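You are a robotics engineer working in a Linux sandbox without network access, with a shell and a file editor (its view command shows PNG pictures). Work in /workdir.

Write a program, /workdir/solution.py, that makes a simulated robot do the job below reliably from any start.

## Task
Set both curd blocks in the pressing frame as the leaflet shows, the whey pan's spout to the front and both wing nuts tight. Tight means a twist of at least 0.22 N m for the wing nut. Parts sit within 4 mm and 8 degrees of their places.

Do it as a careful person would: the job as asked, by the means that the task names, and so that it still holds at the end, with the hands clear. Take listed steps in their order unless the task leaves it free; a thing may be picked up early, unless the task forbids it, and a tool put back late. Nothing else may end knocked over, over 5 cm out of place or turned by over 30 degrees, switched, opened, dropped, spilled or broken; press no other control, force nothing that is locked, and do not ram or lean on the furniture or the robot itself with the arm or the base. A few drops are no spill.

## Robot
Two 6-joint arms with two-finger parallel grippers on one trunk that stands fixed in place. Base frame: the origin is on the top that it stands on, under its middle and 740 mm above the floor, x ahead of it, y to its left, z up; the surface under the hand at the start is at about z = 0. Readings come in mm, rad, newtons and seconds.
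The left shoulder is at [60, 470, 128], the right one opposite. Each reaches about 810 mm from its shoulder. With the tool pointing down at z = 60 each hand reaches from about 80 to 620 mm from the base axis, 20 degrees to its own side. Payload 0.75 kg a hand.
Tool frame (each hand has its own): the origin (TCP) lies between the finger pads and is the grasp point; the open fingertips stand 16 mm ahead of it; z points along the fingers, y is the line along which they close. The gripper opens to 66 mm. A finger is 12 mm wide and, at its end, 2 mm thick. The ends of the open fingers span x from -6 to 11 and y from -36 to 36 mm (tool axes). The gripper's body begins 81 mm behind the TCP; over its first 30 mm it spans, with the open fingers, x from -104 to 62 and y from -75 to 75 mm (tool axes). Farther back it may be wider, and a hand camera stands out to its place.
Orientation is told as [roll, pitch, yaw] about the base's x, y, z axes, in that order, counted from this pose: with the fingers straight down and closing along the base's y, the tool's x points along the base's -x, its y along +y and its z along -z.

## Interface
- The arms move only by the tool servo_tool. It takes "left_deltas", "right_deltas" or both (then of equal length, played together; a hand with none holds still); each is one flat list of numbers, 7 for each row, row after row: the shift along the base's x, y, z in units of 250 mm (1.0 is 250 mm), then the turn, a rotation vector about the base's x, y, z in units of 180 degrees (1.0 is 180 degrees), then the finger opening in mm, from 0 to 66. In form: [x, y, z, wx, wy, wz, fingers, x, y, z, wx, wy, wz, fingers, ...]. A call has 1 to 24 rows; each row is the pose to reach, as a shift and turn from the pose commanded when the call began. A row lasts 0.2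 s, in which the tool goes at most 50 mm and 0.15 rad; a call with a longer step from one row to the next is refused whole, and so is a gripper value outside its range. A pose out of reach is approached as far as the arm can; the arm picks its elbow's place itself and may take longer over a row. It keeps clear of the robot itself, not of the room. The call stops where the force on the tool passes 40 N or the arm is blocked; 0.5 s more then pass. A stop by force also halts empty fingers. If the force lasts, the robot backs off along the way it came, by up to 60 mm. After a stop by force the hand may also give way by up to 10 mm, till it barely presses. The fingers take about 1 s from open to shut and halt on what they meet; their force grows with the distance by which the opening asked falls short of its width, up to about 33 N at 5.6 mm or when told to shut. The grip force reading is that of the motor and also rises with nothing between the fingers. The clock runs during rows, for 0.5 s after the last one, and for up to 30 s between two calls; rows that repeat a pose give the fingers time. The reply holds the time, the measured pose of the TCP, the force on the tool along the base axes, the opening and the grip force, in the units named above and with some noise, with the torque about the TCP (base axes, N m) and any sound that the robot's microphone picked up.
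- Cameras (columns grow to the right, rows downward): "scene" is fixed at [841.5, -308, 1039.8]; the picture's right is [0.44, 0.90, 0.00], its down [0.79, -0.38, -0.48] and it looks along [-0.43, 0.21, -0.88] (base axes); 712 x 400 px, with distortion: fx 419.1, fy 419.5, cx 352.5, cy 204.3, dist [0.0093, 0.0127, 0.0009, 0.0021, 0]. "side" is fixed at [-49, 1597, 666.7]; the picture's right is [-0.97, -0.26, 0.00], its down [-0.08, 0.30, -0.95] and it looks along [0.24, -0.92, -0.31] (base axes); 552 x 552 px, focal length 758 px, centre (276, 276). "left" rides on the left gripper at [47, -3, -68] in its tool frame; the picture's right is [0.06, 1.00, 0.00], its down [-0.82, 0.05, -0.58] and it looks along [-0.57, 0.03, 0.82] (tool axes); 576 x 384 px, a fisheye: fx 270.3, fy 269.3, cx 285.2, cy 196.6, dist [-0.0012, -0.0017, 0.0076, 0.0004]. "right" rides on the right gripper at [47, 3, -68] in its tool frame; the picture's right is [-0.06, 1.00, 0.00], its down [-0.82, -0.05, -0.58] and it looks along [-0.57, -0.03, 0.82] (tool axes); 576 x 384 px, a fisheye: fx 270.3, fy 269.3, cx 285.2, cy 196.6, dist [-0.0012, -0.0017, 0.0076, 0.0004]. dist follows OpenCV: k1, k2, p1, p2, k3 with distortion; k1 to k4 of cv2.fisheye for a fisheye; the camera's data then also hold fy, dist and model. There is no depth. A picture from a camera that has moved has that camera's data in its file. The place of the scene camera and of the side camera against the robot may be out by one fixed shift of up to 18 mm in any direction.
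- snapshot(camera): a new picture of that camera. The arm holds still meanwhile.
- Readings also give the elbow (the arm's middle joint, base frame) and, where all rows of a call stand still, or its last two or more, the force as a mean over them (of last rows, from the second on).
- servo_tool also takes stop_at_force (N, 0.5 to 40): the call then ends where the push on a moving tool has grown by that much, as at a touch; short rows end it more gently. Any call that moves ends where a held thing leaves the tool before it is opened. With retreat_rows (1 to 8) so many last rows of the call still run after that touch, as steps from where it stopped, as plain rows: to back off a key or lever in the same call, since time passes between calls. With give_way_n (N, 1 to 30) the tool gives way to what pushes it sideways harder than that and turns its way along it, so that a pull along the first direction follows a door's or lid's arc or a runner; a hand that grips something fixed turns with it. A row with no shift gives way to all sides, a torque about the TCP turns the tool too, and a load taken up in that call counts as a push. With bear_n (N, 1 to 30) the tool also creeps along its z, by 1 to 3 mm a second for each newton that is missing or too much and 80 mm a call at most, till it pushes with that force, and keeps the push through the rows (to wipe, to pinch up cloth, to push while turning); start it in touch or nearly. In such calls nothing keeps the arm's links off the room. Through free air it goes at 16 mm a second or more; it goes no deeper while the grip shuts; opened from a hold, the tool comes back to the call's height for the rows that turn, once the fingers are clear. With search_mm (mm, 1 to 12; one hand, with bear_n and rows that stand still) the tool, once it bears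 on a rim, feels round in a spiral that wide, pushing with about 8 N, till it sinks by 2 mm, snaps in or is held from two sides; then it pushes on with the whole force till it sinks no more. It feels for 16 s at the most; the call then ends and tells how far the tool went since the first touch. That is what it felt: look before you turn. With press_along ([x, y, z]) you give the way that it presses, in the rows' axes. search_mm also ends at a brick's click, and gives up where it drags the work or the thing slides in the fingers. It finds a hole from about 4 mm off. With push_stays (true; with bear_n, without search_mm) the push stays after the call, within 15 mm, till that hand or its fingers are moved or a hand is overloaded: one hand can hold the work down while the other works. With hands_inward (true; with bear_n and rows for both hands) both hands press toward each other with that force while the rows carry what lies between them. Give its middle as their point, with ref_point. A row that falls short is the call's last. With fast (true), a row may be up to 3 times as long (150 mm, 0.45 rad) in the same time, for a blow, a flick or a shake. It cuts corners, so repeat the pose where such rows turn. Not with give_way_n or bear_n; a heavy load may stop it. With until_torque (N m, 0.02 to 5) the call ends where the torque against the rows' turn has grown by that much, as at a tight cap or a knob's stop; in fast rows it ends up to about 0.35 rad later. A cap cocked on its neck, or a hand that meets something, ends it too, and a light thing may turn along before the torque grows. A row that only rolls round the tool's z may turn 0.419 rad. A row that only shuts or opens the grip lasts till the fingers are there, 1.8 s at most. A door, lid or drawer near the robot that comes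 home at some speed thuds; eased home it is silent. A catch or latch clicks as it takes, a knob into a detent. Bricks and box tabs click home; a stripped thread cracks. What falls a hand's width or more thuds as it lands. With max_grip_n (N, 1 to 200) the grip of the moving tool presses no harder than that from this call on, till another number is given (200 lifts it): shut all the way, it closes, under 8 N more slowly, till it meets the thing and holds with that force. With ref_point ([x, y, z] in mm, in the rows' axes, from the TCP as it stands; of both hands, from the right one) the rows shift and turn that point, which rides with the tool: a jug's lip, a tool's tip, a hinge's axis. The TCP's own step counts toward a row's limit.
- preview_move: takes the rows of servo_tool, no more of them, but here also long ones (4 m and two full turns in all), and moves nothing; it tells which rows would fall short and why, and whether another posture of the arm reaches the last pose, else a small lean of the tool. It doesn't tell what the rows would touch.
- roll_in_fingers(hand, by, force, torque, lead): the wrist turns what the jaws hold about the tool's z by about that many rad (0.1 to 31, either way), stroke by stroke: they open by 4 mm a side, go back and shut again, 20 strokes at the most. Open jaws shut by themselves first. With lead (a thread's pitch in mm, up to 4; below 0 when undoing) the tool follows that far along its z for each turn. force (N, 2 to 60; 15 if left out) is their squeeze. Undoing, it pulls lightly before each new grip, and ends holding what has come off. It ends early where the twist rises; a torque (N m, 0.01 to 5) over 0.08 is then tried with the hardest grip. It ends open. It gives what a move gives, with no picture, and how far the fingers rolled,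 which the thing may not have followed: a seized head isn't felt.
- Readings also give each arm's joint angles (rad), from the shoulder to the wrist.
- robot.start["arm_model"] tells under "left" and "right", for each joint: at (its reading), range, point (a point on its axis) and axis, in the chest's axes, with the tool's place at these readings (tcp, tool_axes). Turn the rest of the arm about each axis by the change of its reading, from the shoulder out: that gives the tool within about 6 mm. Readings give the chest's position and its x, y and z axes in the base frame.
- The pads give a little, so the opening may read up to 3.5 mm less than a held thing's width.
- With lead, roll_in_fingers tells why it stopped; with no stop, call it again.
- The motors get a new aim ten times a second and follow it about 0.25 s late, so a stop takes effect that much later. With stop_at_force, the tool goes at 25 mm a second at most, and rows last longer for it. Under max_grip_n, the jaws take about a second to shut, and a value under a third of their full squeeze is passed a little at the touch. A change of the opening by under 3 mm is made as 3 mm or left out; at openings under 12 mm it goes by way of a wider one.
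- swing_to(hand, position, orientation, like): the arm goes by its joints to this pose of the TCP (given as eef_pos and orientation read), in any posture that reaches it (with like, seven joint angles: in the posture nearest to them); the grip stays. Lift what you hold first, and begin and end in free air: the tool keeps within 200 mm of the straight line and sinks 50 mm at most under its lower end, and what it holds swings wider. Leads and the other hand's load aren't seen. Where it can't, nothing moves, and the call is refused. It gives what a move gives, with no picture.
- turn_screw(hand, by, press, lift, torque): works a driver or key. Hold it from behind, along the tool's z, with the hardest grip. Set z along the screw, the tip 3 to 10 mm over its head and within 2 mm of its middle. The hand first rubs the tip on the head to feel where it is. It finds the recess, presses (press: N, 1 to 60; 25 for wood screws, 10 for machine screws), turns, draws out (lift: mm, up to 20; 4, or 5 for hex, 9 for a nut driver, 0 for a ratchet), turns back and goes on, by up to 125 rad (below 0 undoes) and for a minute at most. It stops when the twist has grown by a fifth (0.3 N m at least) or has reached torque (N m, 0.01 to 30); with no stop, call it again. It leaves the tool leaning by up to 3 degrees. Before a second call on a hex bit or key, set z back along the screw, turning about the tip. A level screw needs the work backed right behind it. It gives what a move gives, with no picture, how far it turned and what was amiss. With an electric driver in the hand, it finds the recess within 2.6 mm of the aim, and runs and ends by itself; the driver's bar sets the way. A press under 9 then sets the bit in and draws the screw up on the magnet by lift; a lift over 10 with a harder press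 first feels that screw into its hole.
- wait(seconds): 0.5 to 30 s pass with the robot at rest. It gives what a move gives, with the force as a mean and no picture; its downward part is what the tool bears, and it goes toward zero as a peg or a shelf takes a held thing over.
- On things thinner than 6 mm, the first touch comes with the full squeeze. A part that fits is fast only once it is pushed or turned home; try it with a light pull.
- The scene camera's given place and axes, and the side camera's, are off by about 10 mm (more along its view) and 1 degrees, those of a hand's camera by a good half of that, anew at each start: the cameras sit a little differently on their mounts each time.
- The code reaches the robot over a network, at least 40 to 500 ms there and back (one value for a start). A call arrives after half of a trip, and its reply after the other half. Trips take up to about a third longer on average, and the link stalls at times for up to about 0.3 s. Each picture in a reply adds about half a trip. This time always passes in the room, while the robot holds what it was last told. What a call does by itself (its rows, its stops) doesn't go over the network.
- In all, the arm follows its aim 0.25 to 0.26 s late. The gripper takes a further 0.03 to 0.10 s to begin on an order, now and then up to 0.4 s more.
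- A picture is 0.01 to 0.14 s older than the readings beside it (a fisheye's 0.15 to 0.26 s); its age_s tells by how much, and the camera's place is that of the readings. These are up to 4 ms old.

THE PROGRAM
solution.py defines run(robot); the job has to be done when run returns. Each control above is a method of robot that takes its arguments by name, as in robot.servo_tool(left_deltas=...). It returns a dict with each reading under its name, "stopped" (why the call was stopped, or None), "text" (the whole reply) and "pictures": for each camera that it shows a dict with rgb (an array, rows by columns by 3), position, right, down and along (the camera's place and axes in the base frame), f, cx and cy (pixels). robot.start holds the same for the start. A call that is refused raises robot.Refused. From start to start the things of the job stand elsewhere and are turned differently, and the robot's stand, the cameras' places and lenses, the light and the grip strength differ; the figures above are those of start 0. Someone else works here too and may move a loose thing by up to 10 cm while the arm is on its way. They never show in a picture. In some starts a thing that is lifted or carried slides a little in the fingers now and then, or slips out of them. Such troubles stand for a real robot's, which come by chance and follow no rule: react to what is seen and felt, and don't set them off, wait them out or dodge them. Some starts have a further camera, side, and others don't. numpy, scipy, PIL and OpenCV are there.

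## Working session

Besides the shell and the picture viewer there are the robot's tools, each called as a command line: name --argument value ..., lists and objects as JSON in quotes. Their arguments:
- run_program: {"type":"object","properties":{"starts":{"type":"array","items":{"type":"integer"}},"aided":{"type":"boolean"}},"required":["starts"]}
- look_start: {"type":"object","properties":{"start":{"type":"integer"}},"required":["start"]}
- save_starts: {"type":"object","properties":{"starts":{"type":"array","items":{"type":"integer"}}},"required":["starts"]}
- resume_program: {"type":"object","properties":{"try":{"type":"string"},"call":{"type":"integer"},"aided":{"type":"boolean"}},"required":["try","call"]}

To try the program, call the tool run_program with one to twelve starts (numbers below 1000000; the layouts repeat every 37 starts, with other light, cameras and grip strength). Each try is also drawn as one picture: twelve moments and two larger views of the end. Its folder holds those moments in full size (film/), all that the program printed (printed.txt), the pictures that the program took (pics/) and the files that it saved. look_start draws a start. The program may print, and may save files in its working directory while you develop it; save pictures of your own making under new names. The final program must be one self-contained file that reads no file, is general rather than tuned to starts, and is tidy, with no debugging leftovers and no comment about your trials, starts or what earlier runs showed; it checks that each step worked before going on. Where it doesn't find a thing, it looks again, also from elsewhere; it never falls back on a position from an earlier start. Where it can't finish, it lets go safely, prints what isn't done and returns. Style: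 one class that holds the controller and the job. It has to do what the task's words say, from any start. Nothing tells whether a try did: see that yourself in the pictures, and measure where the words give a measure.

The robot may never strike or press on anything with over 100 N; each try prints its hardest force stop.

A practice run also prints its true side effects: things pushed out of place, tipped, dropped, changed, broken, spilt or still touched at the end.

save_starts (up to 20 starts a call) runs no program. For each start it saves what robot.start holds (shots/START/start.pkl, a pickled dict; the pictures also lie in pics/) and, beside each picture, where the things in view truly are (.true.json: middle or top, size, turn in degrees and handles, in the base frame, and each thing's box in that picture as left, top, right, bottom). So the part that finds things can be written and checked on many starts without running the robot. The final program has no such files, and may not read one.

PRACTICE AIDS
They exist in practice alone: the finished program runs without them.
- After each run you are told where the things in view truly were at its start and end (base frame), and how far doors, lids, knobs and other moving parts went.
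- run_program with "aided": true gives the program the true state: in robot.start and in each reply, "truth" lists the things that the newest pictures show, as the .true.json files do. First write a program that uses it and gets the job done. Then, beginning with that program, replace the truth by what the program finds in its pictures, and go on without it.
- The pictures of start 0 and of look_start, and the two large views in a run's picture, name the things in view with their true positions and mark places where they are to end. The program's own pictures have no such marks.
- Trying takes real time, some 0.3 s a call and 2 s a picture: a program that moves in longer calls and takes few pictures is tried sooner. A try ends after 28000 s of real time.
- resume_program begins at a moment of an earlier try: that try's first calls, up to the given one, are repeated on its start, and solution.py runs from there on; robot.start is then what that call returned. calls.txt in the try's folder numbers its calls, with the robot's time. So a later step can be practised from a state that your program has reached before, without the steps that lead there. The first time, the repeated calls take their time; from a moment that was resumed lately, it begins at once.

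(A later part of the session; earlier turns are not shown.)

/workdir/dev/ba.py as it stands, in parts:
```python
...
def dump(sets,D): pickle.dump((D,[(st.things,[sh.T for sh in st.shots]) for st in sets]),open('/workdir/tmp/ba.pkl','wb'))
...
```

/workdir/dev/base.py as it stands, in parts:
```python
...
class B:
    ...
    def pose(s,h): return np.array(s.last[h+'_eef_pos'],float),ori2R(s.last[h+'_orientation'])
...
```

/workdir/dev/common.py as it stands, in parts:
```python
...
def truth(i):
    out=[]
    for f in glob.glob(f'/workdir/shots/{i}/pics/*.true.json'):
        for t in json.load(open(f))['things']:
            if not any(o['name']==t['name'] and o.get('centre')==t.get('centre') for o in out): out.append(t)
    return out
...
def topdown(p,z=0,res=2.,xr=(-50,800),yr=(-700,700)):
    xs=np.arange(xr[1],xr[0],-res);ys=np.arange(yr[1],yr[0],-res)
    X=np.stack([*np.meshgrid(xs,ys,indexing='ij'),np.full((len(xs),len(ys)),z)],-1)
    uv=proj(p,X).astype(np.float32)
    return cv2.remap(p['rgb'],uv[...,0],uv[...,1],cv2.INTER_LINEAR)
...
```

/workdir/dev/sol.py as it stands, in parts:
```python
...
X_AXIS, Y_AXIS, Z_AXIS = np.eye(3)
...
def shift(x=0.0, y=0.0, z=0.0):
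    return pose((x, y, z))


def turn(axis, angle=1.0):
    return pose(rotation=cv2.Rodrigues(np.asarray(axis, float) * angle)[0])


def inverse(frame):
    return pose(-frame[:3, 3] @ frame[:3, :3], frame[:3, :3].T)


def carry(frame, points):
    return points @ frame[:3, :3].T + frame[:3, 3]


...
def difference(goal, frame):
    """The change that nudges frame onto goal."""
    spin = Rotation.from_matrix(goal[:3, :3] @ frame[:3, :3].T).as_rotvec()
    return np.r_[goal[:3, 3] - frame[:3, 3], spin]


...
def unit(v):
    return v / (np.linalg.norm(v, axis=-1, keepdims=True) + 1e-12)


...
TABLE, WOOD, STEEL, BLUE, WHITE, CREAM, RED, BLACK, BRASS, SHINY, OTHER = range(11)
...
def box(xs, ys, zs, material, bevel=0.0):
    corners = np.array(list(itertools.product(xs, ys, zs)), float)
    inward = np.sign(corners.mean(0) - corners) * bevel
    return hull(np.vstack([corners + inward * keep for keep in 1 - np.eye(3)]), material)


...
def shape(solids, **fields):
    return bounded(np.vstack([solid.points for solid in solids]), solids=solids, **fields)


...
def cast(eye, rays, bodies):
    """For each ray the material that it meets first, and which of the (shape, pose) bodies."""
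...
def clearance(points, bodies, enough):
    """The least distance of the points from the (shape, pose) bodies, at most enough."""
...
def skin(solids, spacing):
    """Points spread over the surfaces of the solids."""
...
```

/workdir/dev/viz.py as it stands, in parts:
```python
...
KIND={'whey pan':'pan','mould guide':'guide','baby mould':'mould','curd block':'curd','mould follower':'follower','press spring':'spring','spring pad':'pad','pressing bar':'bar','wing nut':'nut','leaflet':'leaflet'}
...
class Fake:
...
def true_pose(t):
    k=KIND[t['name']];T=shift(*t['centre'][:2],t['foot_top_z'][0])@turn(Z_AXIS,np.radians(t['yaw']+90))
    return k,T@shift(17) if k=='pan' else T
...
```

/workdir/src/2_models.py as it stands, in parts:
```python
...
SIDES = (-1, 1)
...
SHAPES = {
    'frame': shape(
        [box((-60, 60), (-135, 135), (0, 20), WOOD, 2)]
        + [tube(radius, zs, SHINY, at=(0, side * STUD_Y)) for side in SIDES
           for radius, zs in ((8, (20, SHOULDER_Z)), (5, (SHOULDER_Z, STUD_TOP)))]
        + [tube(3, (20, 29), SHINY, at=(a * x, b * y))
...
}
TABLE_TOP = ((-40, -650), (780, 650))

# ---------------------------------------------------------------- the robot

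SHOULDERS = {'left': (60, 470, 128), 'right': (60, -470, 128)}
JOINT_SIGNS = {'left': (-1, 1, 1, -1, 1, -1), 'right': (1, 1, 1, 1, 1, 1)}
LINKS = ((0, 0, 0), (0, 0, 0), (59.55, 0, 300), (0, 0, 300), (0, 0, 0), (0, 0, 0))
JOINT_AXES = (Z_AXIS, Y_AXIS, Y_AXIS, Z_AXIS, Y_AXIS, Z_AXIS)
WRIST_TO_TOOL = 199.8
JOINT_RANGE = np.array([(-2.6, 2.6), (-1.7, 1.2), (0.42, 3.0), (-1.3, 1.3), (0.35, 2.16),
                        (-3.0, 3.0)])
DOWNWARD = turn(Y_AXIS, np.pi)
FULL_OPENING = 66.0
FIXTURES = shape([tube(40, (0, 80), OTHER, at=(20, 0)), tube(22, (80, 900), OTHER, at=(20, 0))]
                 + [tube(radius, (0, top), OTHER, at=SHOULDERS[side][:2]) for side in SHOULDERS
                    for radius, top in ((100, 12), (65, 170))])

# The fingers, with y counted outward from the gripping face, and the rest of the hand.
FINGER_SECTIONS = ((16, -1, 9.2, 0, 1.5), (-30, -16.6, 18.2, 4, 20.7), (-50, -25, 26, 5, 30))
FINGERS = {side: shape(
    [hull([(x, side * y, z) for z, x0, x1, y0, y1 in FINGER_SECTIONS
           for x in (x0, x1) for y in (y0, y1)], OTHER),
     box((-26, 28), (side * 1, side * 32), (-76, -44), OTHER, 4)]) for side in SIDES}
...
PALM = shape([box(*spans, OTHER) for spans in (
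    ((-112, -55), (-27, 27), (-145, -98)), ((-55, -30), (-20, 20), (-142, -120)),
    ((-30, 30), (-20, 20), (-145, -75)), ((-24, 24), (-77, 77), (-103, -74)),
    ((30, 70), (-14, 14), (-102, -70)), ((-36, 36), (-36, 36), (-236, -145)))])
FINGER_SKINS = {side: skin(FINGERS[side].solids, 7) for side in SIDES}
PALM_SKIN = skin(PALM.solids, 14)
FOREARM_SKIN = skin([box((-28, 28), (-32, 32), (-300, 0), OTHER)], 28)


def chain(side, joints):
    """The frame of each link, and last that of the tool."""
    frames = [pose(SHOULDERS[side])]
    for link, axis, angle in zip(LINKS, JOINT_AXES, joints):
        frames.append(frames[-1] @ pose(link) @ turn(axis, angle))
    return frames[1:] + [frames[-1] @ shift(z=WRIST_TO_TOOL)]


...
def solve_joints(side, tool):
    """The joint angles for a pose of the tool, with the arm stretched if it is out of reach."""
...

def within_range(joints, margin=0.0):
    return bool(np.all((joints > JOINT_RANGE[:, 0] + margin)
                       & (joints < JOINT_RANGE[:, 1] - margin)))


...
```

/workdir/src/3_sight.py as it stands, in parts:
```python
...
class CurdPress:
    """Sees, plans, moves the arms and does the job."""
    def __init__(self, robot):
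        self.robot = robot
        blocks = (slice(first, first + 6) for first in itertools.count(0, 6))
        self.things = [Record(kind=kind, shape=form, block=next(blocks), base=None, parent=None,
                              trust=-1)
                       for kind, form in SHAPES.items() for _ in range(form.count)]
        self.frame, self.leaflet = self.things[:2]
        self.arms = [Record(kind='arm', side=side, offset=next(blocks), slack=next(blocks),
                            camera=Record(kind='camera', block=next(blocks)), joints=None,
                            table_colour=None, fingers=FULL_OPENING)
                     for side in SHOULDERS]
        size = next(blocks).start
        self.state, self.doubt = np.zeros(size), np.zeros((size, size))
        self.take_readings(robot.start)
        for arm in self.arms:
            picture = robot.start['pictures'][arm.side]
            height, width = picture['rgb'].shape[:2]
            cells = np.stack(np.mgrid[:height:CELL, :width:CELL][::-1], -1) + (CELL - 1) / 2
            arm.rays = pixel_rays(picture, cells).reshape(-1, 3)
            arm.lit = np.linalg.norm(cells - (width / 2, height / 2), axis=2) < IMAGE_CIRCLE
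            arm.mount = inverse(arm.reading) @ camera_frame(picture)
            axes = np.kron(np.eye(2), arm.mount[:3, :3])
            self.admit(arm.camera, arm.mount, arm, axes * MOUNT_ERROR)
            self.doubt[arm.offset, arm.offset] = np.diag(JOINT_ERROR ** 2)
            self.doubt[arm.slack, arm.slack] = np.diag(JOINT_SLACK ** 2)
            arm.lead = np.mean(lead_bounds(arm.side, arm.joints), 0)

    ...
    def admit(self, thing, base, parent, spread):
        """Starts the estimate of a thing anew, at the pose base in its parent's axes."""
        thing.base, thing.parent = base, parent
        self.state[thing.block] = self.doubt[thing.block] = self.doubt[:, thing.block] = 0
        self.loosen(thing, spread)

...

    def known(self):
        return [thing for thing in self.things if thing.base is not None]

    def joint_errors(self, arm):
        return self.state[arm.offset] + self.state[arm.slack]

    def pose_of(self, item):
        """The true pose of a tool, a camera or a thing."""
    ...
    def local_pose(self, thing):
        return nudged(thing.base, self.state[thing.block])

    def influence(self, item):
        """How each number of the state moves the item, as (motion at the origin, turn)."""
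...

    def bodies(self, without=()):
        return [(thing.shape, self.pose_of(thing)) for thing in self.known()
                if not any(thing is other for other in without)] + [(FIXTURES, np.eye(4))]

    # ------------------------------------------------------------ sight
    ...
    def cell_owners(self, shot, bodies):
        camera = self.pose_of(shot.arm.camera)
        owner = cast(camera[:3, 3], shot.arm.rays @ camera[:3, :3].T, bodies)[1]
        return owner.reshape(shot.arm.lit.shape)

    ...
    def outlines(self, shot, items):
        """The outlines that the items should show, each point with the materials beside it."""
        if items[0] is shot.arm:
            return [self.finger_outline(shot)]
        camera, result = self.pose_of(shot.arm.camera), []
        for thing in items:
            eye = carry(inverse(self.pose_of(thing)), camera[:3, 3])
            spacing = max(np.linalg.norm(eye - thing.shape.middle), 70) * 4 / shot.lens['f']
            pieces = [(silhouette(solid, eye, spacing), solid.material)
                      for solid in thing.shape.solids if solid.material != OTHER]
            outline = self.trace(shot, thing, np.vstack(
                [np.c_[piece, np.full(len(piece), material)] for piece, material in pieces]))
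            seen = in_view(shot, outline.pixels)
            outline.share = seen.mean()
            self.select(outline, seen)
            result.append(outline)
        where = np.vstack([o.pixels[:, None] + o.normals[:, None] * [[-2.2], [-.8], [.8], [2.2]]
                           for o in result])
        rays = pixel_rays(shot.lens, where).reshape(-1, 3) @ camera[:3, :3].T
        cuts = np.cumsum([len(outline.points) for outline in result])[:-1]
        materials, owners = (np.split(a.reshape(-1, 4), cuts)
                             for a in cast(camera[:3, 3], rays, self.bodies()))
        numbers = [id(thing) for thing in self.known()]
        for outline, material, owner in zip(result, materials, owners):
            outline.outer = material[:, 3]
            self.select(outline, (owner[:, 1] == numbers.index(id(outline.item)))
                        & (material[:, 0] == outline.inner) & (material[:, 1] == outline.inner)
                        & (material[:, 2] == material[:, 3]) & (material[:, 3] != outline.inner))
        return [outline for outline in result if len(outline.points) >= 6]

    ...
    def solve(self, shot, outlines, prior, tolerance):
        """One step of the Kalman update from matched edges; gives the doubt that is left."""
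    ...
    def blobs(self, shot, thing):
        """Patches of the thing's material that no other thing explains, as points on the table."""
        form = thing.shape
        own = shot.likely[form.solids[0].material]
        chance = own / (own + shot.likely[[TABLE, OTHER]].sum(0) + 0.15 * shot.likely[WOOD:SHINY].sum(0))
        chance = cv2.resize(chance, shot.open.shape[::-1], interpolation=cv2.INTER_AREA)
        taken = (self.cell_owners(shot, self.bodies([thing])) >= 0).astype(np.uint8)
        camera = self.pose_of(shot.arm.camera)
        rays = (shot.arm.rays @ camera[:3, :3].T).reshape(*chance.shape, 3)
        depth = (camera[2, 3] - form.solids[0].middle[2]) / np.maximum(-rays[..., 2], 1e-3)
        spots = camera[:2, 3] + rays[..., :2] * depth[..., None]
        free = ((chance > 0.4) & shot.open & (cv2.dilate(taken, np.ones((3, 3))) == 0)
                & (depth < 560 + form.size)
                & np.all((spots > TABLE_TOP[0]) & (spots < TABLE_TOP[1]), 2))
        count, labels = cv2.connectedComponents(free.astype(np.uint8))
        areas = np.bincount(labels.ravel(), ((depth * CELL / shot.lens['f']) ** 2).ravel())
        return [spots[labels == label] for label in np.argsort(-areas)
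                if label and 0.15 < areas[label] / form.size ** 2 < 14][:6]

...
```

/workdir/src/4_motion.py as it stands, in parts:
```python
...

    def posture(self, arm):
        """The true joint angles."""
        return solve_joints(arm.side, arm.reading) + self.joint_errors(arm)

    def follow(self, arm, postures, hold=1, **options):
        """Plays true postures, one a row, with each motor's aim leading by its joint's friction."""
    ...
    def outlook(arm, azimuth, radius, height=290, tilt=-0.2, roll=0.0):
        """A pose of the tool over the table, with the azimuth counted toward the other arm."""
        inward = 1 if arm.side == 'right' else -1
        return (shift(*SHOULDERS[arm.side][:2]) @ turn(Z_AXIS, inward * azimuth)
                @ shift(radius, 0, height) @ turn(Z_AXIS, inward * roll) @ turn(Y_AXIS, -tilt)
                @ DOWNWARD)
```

View /workdir/tmp/a.png

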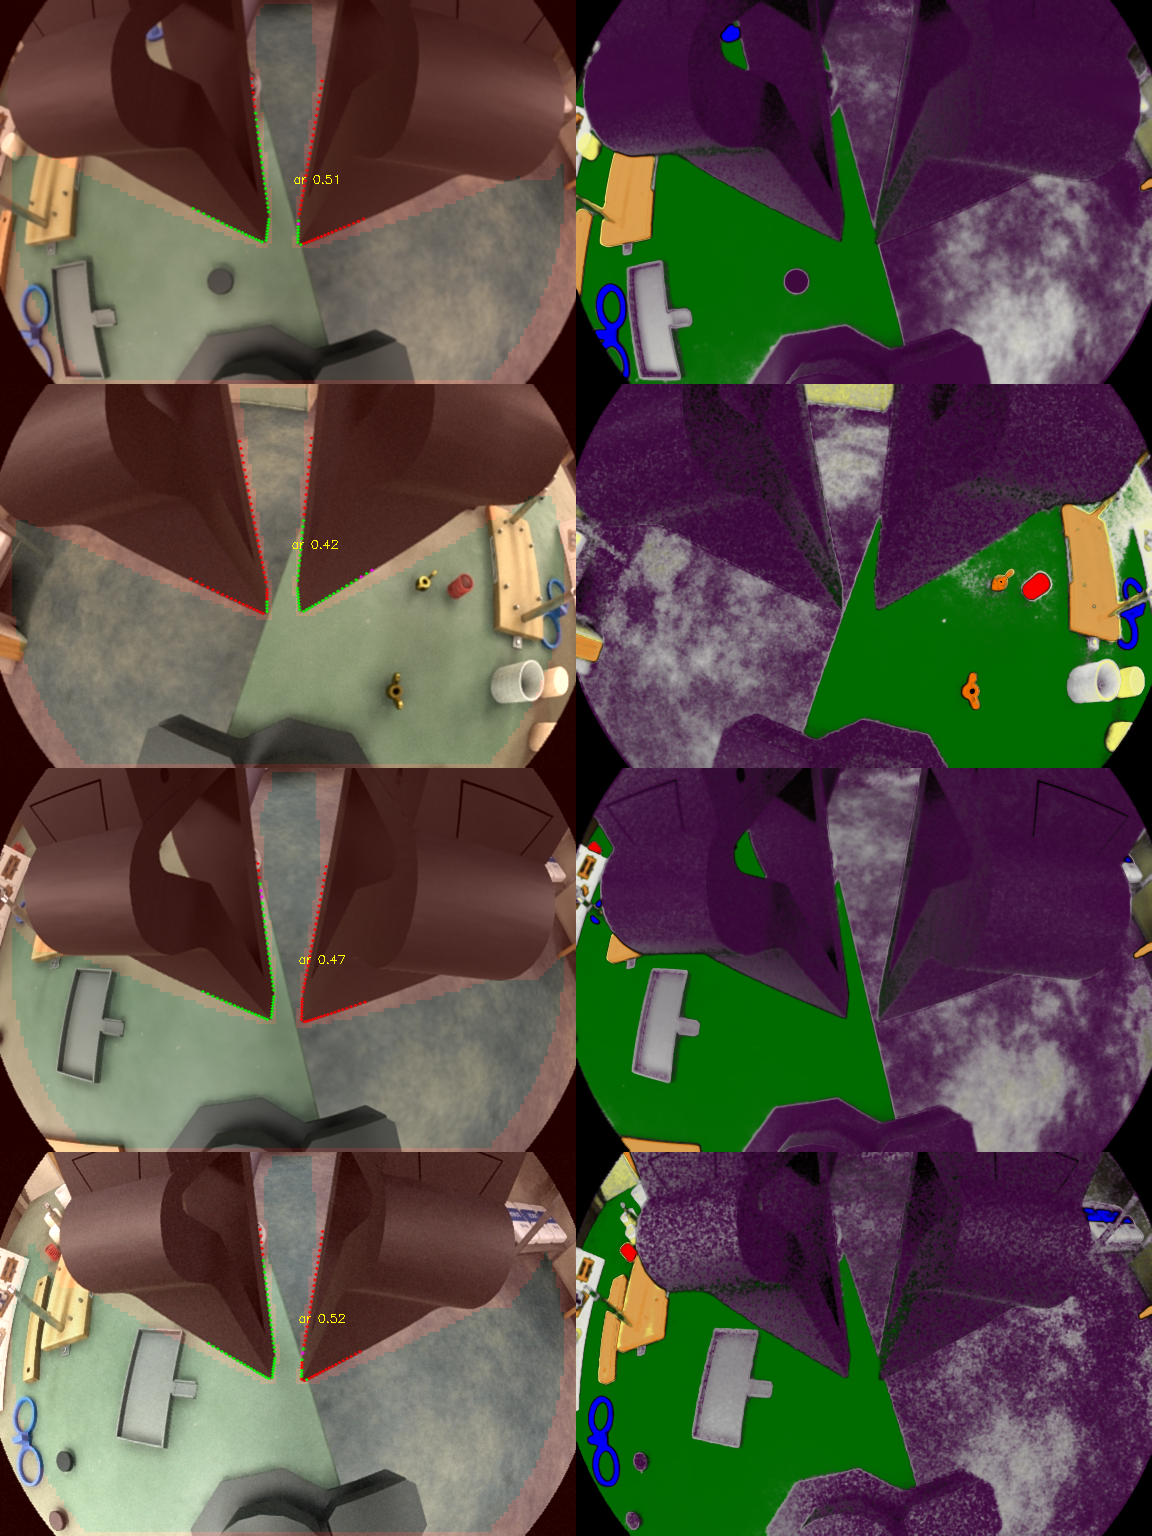

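```bash
cd /workdir; python - <<'E'
p='src/2_models.py';s=open(p).read()
s=s.replace('''TABLE_TOP = ((-40, -650), (780, 650))
''','''TABLE_TOP = ((-40, -650), (780, 650))

# How each part is handled. A grip is a point of the part, the direction along which the fingers
# close, counted from its y, and its width there. The part meets its seat's rim when it is entry
# above its place, and is let go drop above it; play is how far to the side it may then be.
ACROSS = np.pi / 2
HANDLING = {
    'pan': Record(grips=[((40, 0, 11), side * ACROSS, 2) for side in SIDES],
                  force=200, entry=9, drop=0, play=2),
    'guide': Record(grips=[((0, 0, 19), 0, 10.6), ((0, 0, 19), ACROSS, 30)],
                    force=20, entry=16, drop=0, play=2),
    'mould': Record(grips=[((0, 0, 50), 0, 59)], force=12, entry=9, drop=0, play=1.5),
    'curd': Record(grips=[((0, 0, 42), 0, 49)], force=4, entry=63, drop=31, play=2.5),
    'follower': Record(grips=[((0, 0, 29), 0, 19)], force=15, entry=17, drop=1.5, play=2),
    'spring': Record(grips=[((0, 0, 28), 0, 28)], force=12, entry=24, drop=2, play=1.5),
    'pad': Record(grips=[((0, 0, 13), 0, 34)], force=12, entry=8.5, drop=1, play=1),
    'bar': Record(grips=[((0, 0, 10), ACROSS, 36)], force=200, entry=30, drop=1, play=1),
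    'nut': Record(grips=[((0, 0, 10), ACROSS, 20)], force=20, entry=0, drop=0, play=1),
}
SKINS = {kind: skin(SHAPES[kind].solids, 8) for kind in HANDLING}
''')
s=s.replace('''FOREARM_SKIN = skin([box((-28, 28), (-32, 32), (-300, 0), OTHER)], 28)
''','''LIMB = shape([box((-28, 28), (-32, 32), (-300, 0), OTHER)])
FOREARM_SKIN = skin(LIMB.solids, 28)
PAD_MIDDLE = np.array([3.5, 0, 10])
LONGEST_REACH = 592.0
''')
s=s.replace('''def within_range(joints, margin=0.0):''','''def nearest_posture(side, tool):
    """Joint angles for the tool's pose, drawn in toward the shoulder if it is too far."""
    wrist = tool[:3, 3] - WRIST_TO_TOOL * tool[:3, 2] - SHOULDERS[side]
    excess = np.hypot(*wrist[:2]) - np.sqrt(max(LONGEST_REACH ** 2 - wrist[2] ** 2, 1e4))
    joints = solve_joints(side, shift(*-max(excess, 0) * unit(wrist[:2])) @ tool)
    return np.clip(joints, JOINT_RANGE[:, 0] + 0.05, JOINT_RANGE[:, 1] - 0.05)


def within_range(joints, margin=0.0):''')
open(p,'w').write(s)

p='src/3_sight.py';s=open(p).read()
s=s.replace("                            table_colour=None, fingers=FULL_OPENING)","                            table_colour=None, fingers=FULL_OPENING, load=None)")
s=s.replace('''    def known(self):''','''    def hand_over(self, thing, parent):
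        """From now on the thing rides with another parent; what is known of it is kept."""
        motion = self.influence(thing) - self.influence(parent)
        thing.base = inverse(self.pose_of(parent)) @ self.pose_of(thing)
        thing.parent, self.state[thing.block] = parent, 0
        change = np.eye(len(self.state))
        change[thing.block] = np.linalg.solve(self.influence(thing)[:, thing.block], motion)
        self.doubt = change @ self.doubt @ change.T

    def known(self):''')
s=s.replace('''    def bodies(self, without=()):
        return [(thing.shape, self.pose_of(thing)) for thing in self.known()
                if not any(thing is other for other in without)] + [(FIXTURES, np.eye(4))]
''','''    def other(self, arm):
        return self.arms[arm is self.arms[0]]

    def posture(self, arm):
        """The true joint angles."""
        return solve_joints(arm.side, arm.reading) + self.joint_errors(arm)

    def bodies(self, arm, without=None):
        """All that stands around this arm, as (shape, pose): the things, then the robot."""
        other = self.other(arm)
        links = chain(other.side, self.posture(other))
        return ([(thing.shape, self.pose_of(thing))
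                 for thing in self.known() if thing is not without]
                + [(FINGERS[side], links[6] @ shift(y=side * other.opening / 2)) for side in SIDES]
                + [(PALM, links[6]), (LIMB, links[3]), (LIMB, links[1] @ shift(z=300)),
                   (FIXTURES, np.eye(4))])
''')
s=s.replace("cast(camera[:3, 3], rays, self.bodies()))","cast(camera[:3, 3], rays, self.bodies(shot.arm)))")
s=s.replace("self.cell_owners(shot, self.bodies([thing]))","self.cell_owners(shot, self.bodies(shot.arm, thing))")
open(p,'w').write(s)

p='src/4_motion.py';s=open(p).read()
s=s.replace('''    def posture(self, arm):
        """The true joint angles."""
        return solve_joints(arm.side, arm.reading) + self.joint_errors(arm)

''','')
open(p,'w').write(s)
E
cat > src/5_plan.py <<'E'
    # ------------------------------------------------------------ planning

    @staticmethod
    def room(side, posture, opening, bodies, enough, load=None, floor=0.0):
        """How far the arm, and the points of its load, stay from the bodies and the floor."""
        links = chain(side, posture)
        fingers = [FINGER_SKINS[s] + (0, s * opening / 2, 0) for s in SIDES]
        groups = [(carry(links[6], np.vstack(fingers + ([] if load is None else [load]))), 0),
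                  (carry(links[6], PALM_SKIN), 6), (carry(links[3], FOREARM_SKIN), 20)]
        for points, allowance in groups:
            gap = min(enough + allowance, points[:, 2].min() - floor)
            enough = clearance(points, bodies, gap) - allowance
        return enough

    def load_points(self, arm):
        return arm.load and carry(self.local_pose(arm.load), SKINS[arm.load.kind])

    def route(self, arm, goal):
        """A free way to a posture: out of the tight spot, across above the loose things, and in.
        Gives these three legs."""
        bodies, load = self.bodies(arm, arm.load), self.load_points(arm)
        opening = max(arm.opening, arm.fingers)

        def room(posture, enough, floor=0.0):
            return self.room(arm.side, posture, opening, bodies, enough, load, floor)

        def free(first, last, margin):
            part, sweep = 0.0, np.abs(last - first) @ (700, 700, 500, 250, 250, 130) + 1
            while part < 1:
                gap = room(first + (last - first) * part, margin + 50, TALLEST_PART)
                if gap < margin:
                    return False
                part += (gap - margin + 14) / sweep
            return True

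        def exits(posture, margin):
            tool, need = chain(arm.side, posture)[6], min(0.7 * room(posture, 12) - 0.5, 7)
            inward = unit((SHOULDERS[arm.side] - tool[:3, 3]) * (1, 1, 0))
            column = [posture]
            for up in range(0, 301, 15):
                column = column + [nearest_posture(arm.side, shift(z=up) @ tool)] * (up > 0)
                if up and room(column[-1], 8) < need:
                    return
                if room(column[-1], margin, TALLEST_PART) >= margin:
                    yield up, column
                for way in (inward, -X_AXIS) if up and up % 45 == 0 else ():
                    row = [nearest_posture(arm.side, shift(*way * step + Z_AXIS * up) @ tool)
                           for step in range(20, 121, 20)]
                    if (room(row[-1], margin, TALLEST_PART) >= margin
                            and all(room(step, 8) >= max(need, 6) for step in row)):
                        yield up + 150, column + row

        for margin in (22, 12):
            ends = [sorted(exits(end, margin), key=lambda way: way[0])
                    for end in (self.posture(arm), goal)]
            pairs = sorted(itertools.product(*(ways[:1] + ways[2::2] for ways in ends)),
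                           key=lambda pair: pair[0][0] + pair[1][0])
            for (_, out), (_, back) in pairs:
                if free(out[-1], back[-1], margin):
                    return out, [out[-1], back[-1]], back[::-1]
        return None

    def strain(self, arm, tool):
        """How awkward a pose of the tool is for the arm; infinite if it cannot be had."""
        joints = solve_joints(arm.side, tool) - self.joint_errors(arm)
        if not within_range(joints, 0.08):
            return np.inf
        return (2 * max(0.95 - joints[2], 0) + 2 * max(0.7 - joints[4], 0)
                + 0.3 * abs(joints[3]) + 0.04 * joints[5] ** 2)

    @staticmethod
    def grips(thing):
        """The ways to hold the thing: the tool's pose in its axes, and the fingers' opening."""
        return [Record(tool=shift(*point) @ turn(Z_AXIS, angle) @ turn(Y_AXIS, tilt) @ DOWNWARD
                       @ shift(*-PAD_MIDDLE), width=width, opening=min(width + 15, FULL_OPENING),
                       cost=0.6 * abs(tilt) + 1.2 * tilt ** 2 + 0.1 * number)
                for number, (point, angle, width) in enumerate(HANDLING[thing.kind].grips)
                for tilt in np.radians(np.arange(-48, 49, 8))]

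    def stance(self, arm, thing, frame, grip, heights, bodies, limit):
        """The best turn of the thing, among those that look alike, for the hand to work at these
        heights over its pose. Gives its cost and that turn."""
        period = thing.shape.period or np.pi / 12
        options = []
        for angle in np.arange(0, 2 * np.pi - 0.01, period):
            tools = [shift(z=z) @ frame @ turn(Z_AXIS, angle) @ grip.tool for z in heights]
            options.append((max(self.strain(arm, tool) for tool in tools), angle, tools))
        best = limit, None
        for cost, angle, tools in sorted(options, key=lambda option: option[0]):
            if cost >= best[0]:
                break
            gap = min(self.room(arm.side, solve_joints(arm.side, tool), grip.opening, bodies, 14,
                                floor=-11) for tool in tools)
            cost += 0.012 * (14 - gap) ** 2
            if gap > 1.5 and cost < best[0] and min(
                    self.room(arm.side, solve_joints(arm.side, tools[0]), grip.opening,
                              [(thing.shape, shift(z=heights[0]) @ frame)], 2), 2) > 1:
                best = cost, angle
        return best

    def plan_move(self, thing, source, seat, arms, limit=4.0):
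        """The cheapest arm and grip that take the thing from a pose to a seat, or None."""
        best, target = None, self.seat_pose(seat)
        for arm in arms:
            bodies = self.bodies(arm, thing)[:-6] + [(FIXTURES, np.eye(4))]
            for grip in sorted(self.grips(thing), key=lambda grip: grip.cost):
                cost, start = self.stance(arm, thing, source, grip, (0, 20, 40), bodies,
                                          limit - grip.cost)
                if start is None:
                    continue
                more, end = self.stance(arm, thing, target, grip, (seat.drop, seat.entry + 15),
                                        bodies, limit - grip.cost - cost)
                if end is not None:
                    limit = grip.cost + cost + more
                    best = Record(thing=thing, arm=arm, grip=grip, start=start, end=end,
                                  seat=seat, cost=limit)
        return best

    def seat_pose(self, seat):
        return self.pose_of(seat.on) @ seat.place

    def free_seats(self, thing):
        """Places on the table where the thing could be put down, the roomiest first."""
        bodies, seats = self.bodies(self.arms[0], thing)[:-6] + [(FIXTURES, np.eye(4))], []
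        yaws = np.arange(0, thing.shape.period or 0.1, np.pi / 4)
        for x, y, yaw in itertools.product(range(110, 480, 30), range(-330, 331, 30), yaws):
            place = shift(x, y) @ turn(Z_AXIS, yaw)
            gap = clearance(carry(place, SKINS[thing.kind]), bodies, 55)
            if gap > 22:
                seats.append((0.01 * np.hypot(x - 210, 0.7 * y) - 0.03 * gap,
                              Record(on=None, place=place, entry=0, drop=0, play=8)))
        return [seat for _, seat in sorted(seats, key=lambda entry: entry[0])]

    def plan_relay(self, thing, seat, limit):
        """A move to a free place from which the thing can be taken on to its seat, or None."""
        best, tried = None, []
        for stop in self.free_seats(thing):
            if any(np.linalg.norm(difference(stop.place, old) * (1, 1, 1, 0, 0, 80)) < 55
                   for old in tried):
                continue
            tried.append(stop.place)
            onward = self.plan_move(thing, stop.place, seat, self.arms, limit)
            first = onward and self.plan_move(thing, self.pose_of(thing), stop, self.arms,
                                              limit - onward.cost)
            if first:
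                best, limit = first, first.cost + onward.cost
            if len(tried) > (5 if best else 25):
                break
        return best

    def plan(self, things, seat):
        """The next move toward having one of the things on the seat, or None."""
        plans = [self.plan_move(thing, self.pose_of(thing), seat, self.arms) for thing in things]
        best = min(filter(None, plans), key=lambda plan: plan.cost, default=None)
        if best is None or best.cost > RELAY_COST + 0.6:
            limit = best.cost - RELAY_COST if best else 7.0
            for thing in things:
                relay = self.plan_relay(thing, seat, limit)
                if relay:
                    return relay
        return best

E
cat > src/8_job.py <<'E'
    def run(self):
        pass


ROW_UNITS = np.array([250, 250, 250, np.pi, np.pi, np.pi])
TALLEST_PART = 68.0
RELAY_COST = 1.5
E
cat > dev/t15.py <<'E'
# offline planning on the true layouts
from viz import *
import common,sys,json
FR=pickle.load(open('/workdir/tmp/frames.pkl','rb'))
def world(st):
    c=CurdPress(Fake(common.load(st)));tr=common.truth(st);used=set()
    for a in c.arms:
        a.reading=c.outlook(a,0,200,tilt=0);a.joints=solve_joints(a.side,a.reading)
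    c.admit(c.frame,shift(*FR[st]),None,np.zeros(6))
    for t in tr:
        if t['name'] not in KIND: continue
        k,T=true_pose(t);th=[x for x in c.things if x.kind==k and x.base is None]
        if th: c.admit(th[0],T,None,np.zeros(6))
    return c
E
grep -n "frame" dev/base.py | head -20; cat dev/common.py; ls tmp/*.pkl
```

```text
import pickle,numpy as np,cv2,json,sys,glob
def load(i): return pickle.load(open(f'/workdir/shots/{i}/start.pkl','rb'))
def truth(i):
    out=[]
    for f in glob.glob(f'/workdir/shots/{i}/pics/*.true.json'):
        for t in json.load(open(f))['things']:
            if not any(o['name']==t['name'] and o.get('centre')==t.get('centre') for o in out): out.append(t)
    return out
np.set_printoptions(precision=3,suppress=True,linewidth=170)
from scipy.spatial.transform import Rotation as Rot
def camR(p):
    R=np.array([p['right'],p['down'],p['along']],float).T
    u,_,v=np.linalg.svd(R); return u@v
def projc(p,X):
    x,y,z=X[...,0],X[...,1],X[...,2]
    fy=p.get('fy',p['f']); k=p.get('dist',np.zeros(5))
    if p.get('model')=='fisheye':
        r=np.hypot(x,y)+1e-9; t=np.arctan2(r,z); t2=t*t
        s=t*(1+t2*(k[0]+t2*(k[1]+t2*(k[2]+t2*k[3]))))/r
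        a,b=x*s,y*s
    else:
        z=np.maximum(z,1e-3);a,b=x/z,y/z; r2=np.minimum(a*a+b*b,4); s=1+r2*(k[0]+r2*(k[1]+r2*k[4]))
        a,b=a*s+2*k[2]*a*b+k[3]*(r2+2*a*a),b*s+k[2]*(r2+2*b*b)+2*k[3]*a*b
    return np.stack([p['f']*a+p['cx'],fy*b+p['cy']],-1)
def proj(p,X): return projc(p,(np.asarray(X,float)-p['position'])@camR(p))
def topdown(p,z=0,res=2.,xr=(-50,800),yr=(-700,700)):
    xs=np.arange(xr[1],xr[0],-res);ys=np.arange(yr[1],yr[0],-res)
    X=np.stack([*np.meshgrid(xs,ys,indexing='ij'),np.full((len(xs),len(ys)),z)],-1)
    uv=proj(p,X).astype(np.float32)
    return cv2.remap(p['rgb'],uv[...,0],uv[...,1],cv2.INTER_LINEAR)
def save(n,im): cv2.imwrite('/workdir/tmp/'+n+'.png',np.ascontiguousarray(im[:,:,::-1]) if im.ndim==3 else im)
def tile(ims,cols):
    ims=list(ims)
    while len(ims)%cols: ims.append(ims[0]*0)
    return np.vstack([np.hstack(ims[r:r+cols]) for r in range(0,len(ims),cols)])
tmp/ba.pkl
tmp/ims.pkl
tmp/lab.pkl
tmp/leaf.pkl
tmp/mounts.pkl
```

```bash
cd /workdir/dev; cat base.py; export OPENBLAS_NUM_THREADS=1; timeout 200 python base.py | tail -40
```

```text
import numpy as np, cv2, pickle, json, time
from scipy.spatial.transform import Rotation as Rot
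np.set_printoptions(precision=3,suppress=True,linewidth=170)
R0=np.diag([-1.,1.,-1.])
def ori2R(o): return Rot.from_euler('xyz',o).as_matrix()@R0
def rz(a): c,s=np.cos(a),np.sin(a); return np.array([[c,-s,0],[s,c,0],[0,0,1.]])
def ry(a): c,s=np.cos(a),np.sin(a); return np.array([[c,0,s],[0,1.,0],[-s,0,c]])
def rx(a): c,s=np.cos(a),np.sin(a); return np.array([[1.,0,0],[0,c,-s],[0,s,c]])
SH={'left':np.array([60.,470,128]),'right':np.array([60.,-470,128])}
def ik(h,p,R):
    w=np.array(p)-199.8*R[:,2]-SH[h]
    phi=np.arctan2(w[1],w[0]); r=np.hypot(w[0],w[1]); L1=np.hypot(59.55,300); L2=300; d=np.hypot(r,w[2]); o=np.arctan2(59.55,300)
    c=(d*d-L1*L1-L2*L2)/(2*L1*L2)
    if abs(c)>1: return None
    e=np.arccos(c); a=np.arctan2(r,w[2])-np.arctan2(L2*np.sin(e),L1+L2*np.cos(e))
    q1=a-o; q3=e+o
    M=(rz(phi)@ry(q1+q3)).T@R
    q5=np.arccos(np.clip(M[2,2],-1,1)); q4=np.arctan2(M[1,2],M[0,2]); q6=np.arctan2(M[2,1],-M[2,0])
    return np.array([phi,q1,q3,q4,q5,q6])
def ok(q): return q is not None and -1.8<q[1]<1.2 and 0.35<q[2]<3.08 and q[4]<2.17 and abs(q[5])<3.0
def azim(h,p): return np.arctan2(p[1]-SH[h][1],p[0]-SH[h][0])
class B:
    def __init__(s,robot):
        s.r=robot; s.last=robot.start; s.cmd={}; s.g={}; s.log=[]; s.shots=[]
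        for h in('left','right'):
            s.cmd[h]=(np.array(s.last[h+'_eef_pos'],float),ori2R(s.last[h+'_orientation'])); s.g[h]=66
    def pose(s,h): return np.array(s.last[h+'_eef_pos'],float),ori2R(s.last[h+'_orientation'])
    def go(s,h,p,R=None,g=None,step=40,hold=0,**kw):
        p0,Rr=s.cmd[h]; p=np.array(p,float); R=Rr if R is None else R
        if not ok(ik(h,p,R)): print('unreachable',p,ik(h,p,R)); return None
        if g is not None: s.g[h]=g
        w=Rot.from_matrix(R@Rr.T).as_rotvec(); d=p-p0
        n=max(1,int(np.ceil(max(np.linalg.norm(d)/step,np.linalg.norm(w)/0.14))))
        if n+hold>24:
            s.go(h,p0+d/2,Rot.from_rotvec(w/2).as_matrix()@Rr,step=step,**kw); return s.go(h,p,R,step=step,hold=hold,**kw)
        rows=[]
        for i in list(range(1,n+1))+[n]*hold: rows+=list(d*i/n/250)+list(w*i/n/np.pi)+[s.g[h]]
        s.last=s.r.servo_tool(**{h+'_deltas':[float(x) for x in rows]},**kw)
        s.cmd[h]=(p,R)
        s.log.append(dict(h=h,cmd=(p,R),rep={k:v for k,v in s.last.items() if k!='pictures'}))
        if s.last['stopped']: print('STOP',s.last['stopped'])
        extra=[l for l in s.last['text'].split('\n') if not l.startswith(('left_','right_','chest','clock','left joints allow','right joints allow'))]
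        if extra: print(extra)
        return s.last
    def snap(s,c,tag=''):
        r=s.r.snapshot(camera=c)
        s.shots.append(dict(cam=c,tag=tag,pic=r['pictures'][c],truth=r.get('truth'),cmd=dict(s.cmd),rep={k:v for k,v in s.last.items() if k!='pictures'}))
        return r
    def save(s): pickle.dump(dict(shots=s.shots,log=s.log),open('data.pkl','wb'))
```

```bash
cd /workdir/dev; export OPENBLAS_NUM_THREADS=1; cat > fr.py <<'E'
from common import *
out={}
for i in range(37):
    p=load(i)['pictures']['scene'];im=topdown(p,20).astype(np.float32);L=np.log(im+4);rg=L[...,0]-L[...,1];bg=L[...,2]-L[...,1]
    tab=(np.median(rg[100:300,150:550]),np.median(bg[100:300,150:550]))
    wood=((rg-tab[0]>.15)&(bg-tab[1]<-.07)).astype(np.float32);green=(abs(rg-tab[0])<.06)&(abs(bg-tab[1])<.06)&(L.mean(2)>4.3)
    s=cv2.boxFilter(wood-green*1.0,-1,(135,60));s[:190]=s[320:]=-9;s[:,:270]=s[:,430:]=-9
    r,c=np.unravel_index(s.argmax(),s.shape);out[i]=(800-2*r,700-2*c)
for i,v in {1:(370,-40),2:(370,-40),3:(370,60),6:(370,-40),7:(370,-40),8:(370,60),9:(270,-90),10:(370,-40)}.items(): print(i,out[i],v)
print(out);pickle.dump(out,open('/workdir/tmp/frames.pkl','wb'))
E
python fr.py
```

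```text
1 (np.int64(314), np.int64(-46)) (370, -40)
2 (np.int64(346), np.int64(-20)) (370, -40)
3 (np.int64(342), np.int64(88)) (370, 60)
6 (np.int64(394), np.int64(0)) (370, -40)
7 (np.int64(372), np.int64(-44)) (370, -40)
8 (np.int64(370), np.int64(66)) (370, 60)
9 (np.int64(270), np.int64(-88)) (270, -90)
10 (np.int64(358), np.int64(-54)) (370, -40)
{0: (np.int64(376), np.int64(-24)), 1: (np.int64(314), np.int64(-46)), 2: (np.int64(346), np.int64(-20)), 3: (np.int64(342), np.int64(88)), 4: (np.int64(360), np.int64(52)), 5: (np.int64(348), np.int64(40)), 6: (np.int64(394), np.int64(0)), 7: (np.int64(372), np.int64(-44)), 8: (np.int64(370), np.int64(66)), 9: (np.int64(270), np.int64(-88)), 10: (np.int64(358), np.int64(-54)), 11: (np.int64(324), np.int64(22)), 12: (np.int64(390), np.int64(-42)), 13: (np.int64(352), np.int64(-72)), 14: (np.int64(346), np.int64(-38)), 15: (np.int64(370), np.int64(96)), 16: (np.int64(372), np.int64(-64)), 17: (np.int64(390), np.int64(100)), 18: (np.int64(314), np.int64(-12)), 19: (np.int64(372), np.int64(28)), 20: (np.int64(370), np.int64(54)), 21: (np.int64(312), np.int64(-74)), 22: (np.int64(348), np.int64(-50)), 23: (np.int64(358), np.int64(-64)), 24: (np.int64(380), np.int64(-28)), 25: (np.int64(198), np.int64(22)), 26: (np.int64(338), np.int64(-52)), 27: (np.int64(368), np.int64(-36)), 28: (np.int64(324), np.int64(36)), 29: (np.int64(316), np.int64(-14)), 30: (np.int64(390), np.int64(56)), 31: (np.int64(380), np.int64(-92)), 32: (np.int64(390), np.int64(-28)), 33: (np.int64(382), np.int64(54)), 34: (np.int64(352), np.int64(-106)), 35: (np.int64(352), np.int64(-30)), 36: (np.int64(390), np.int64(-82))}
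```

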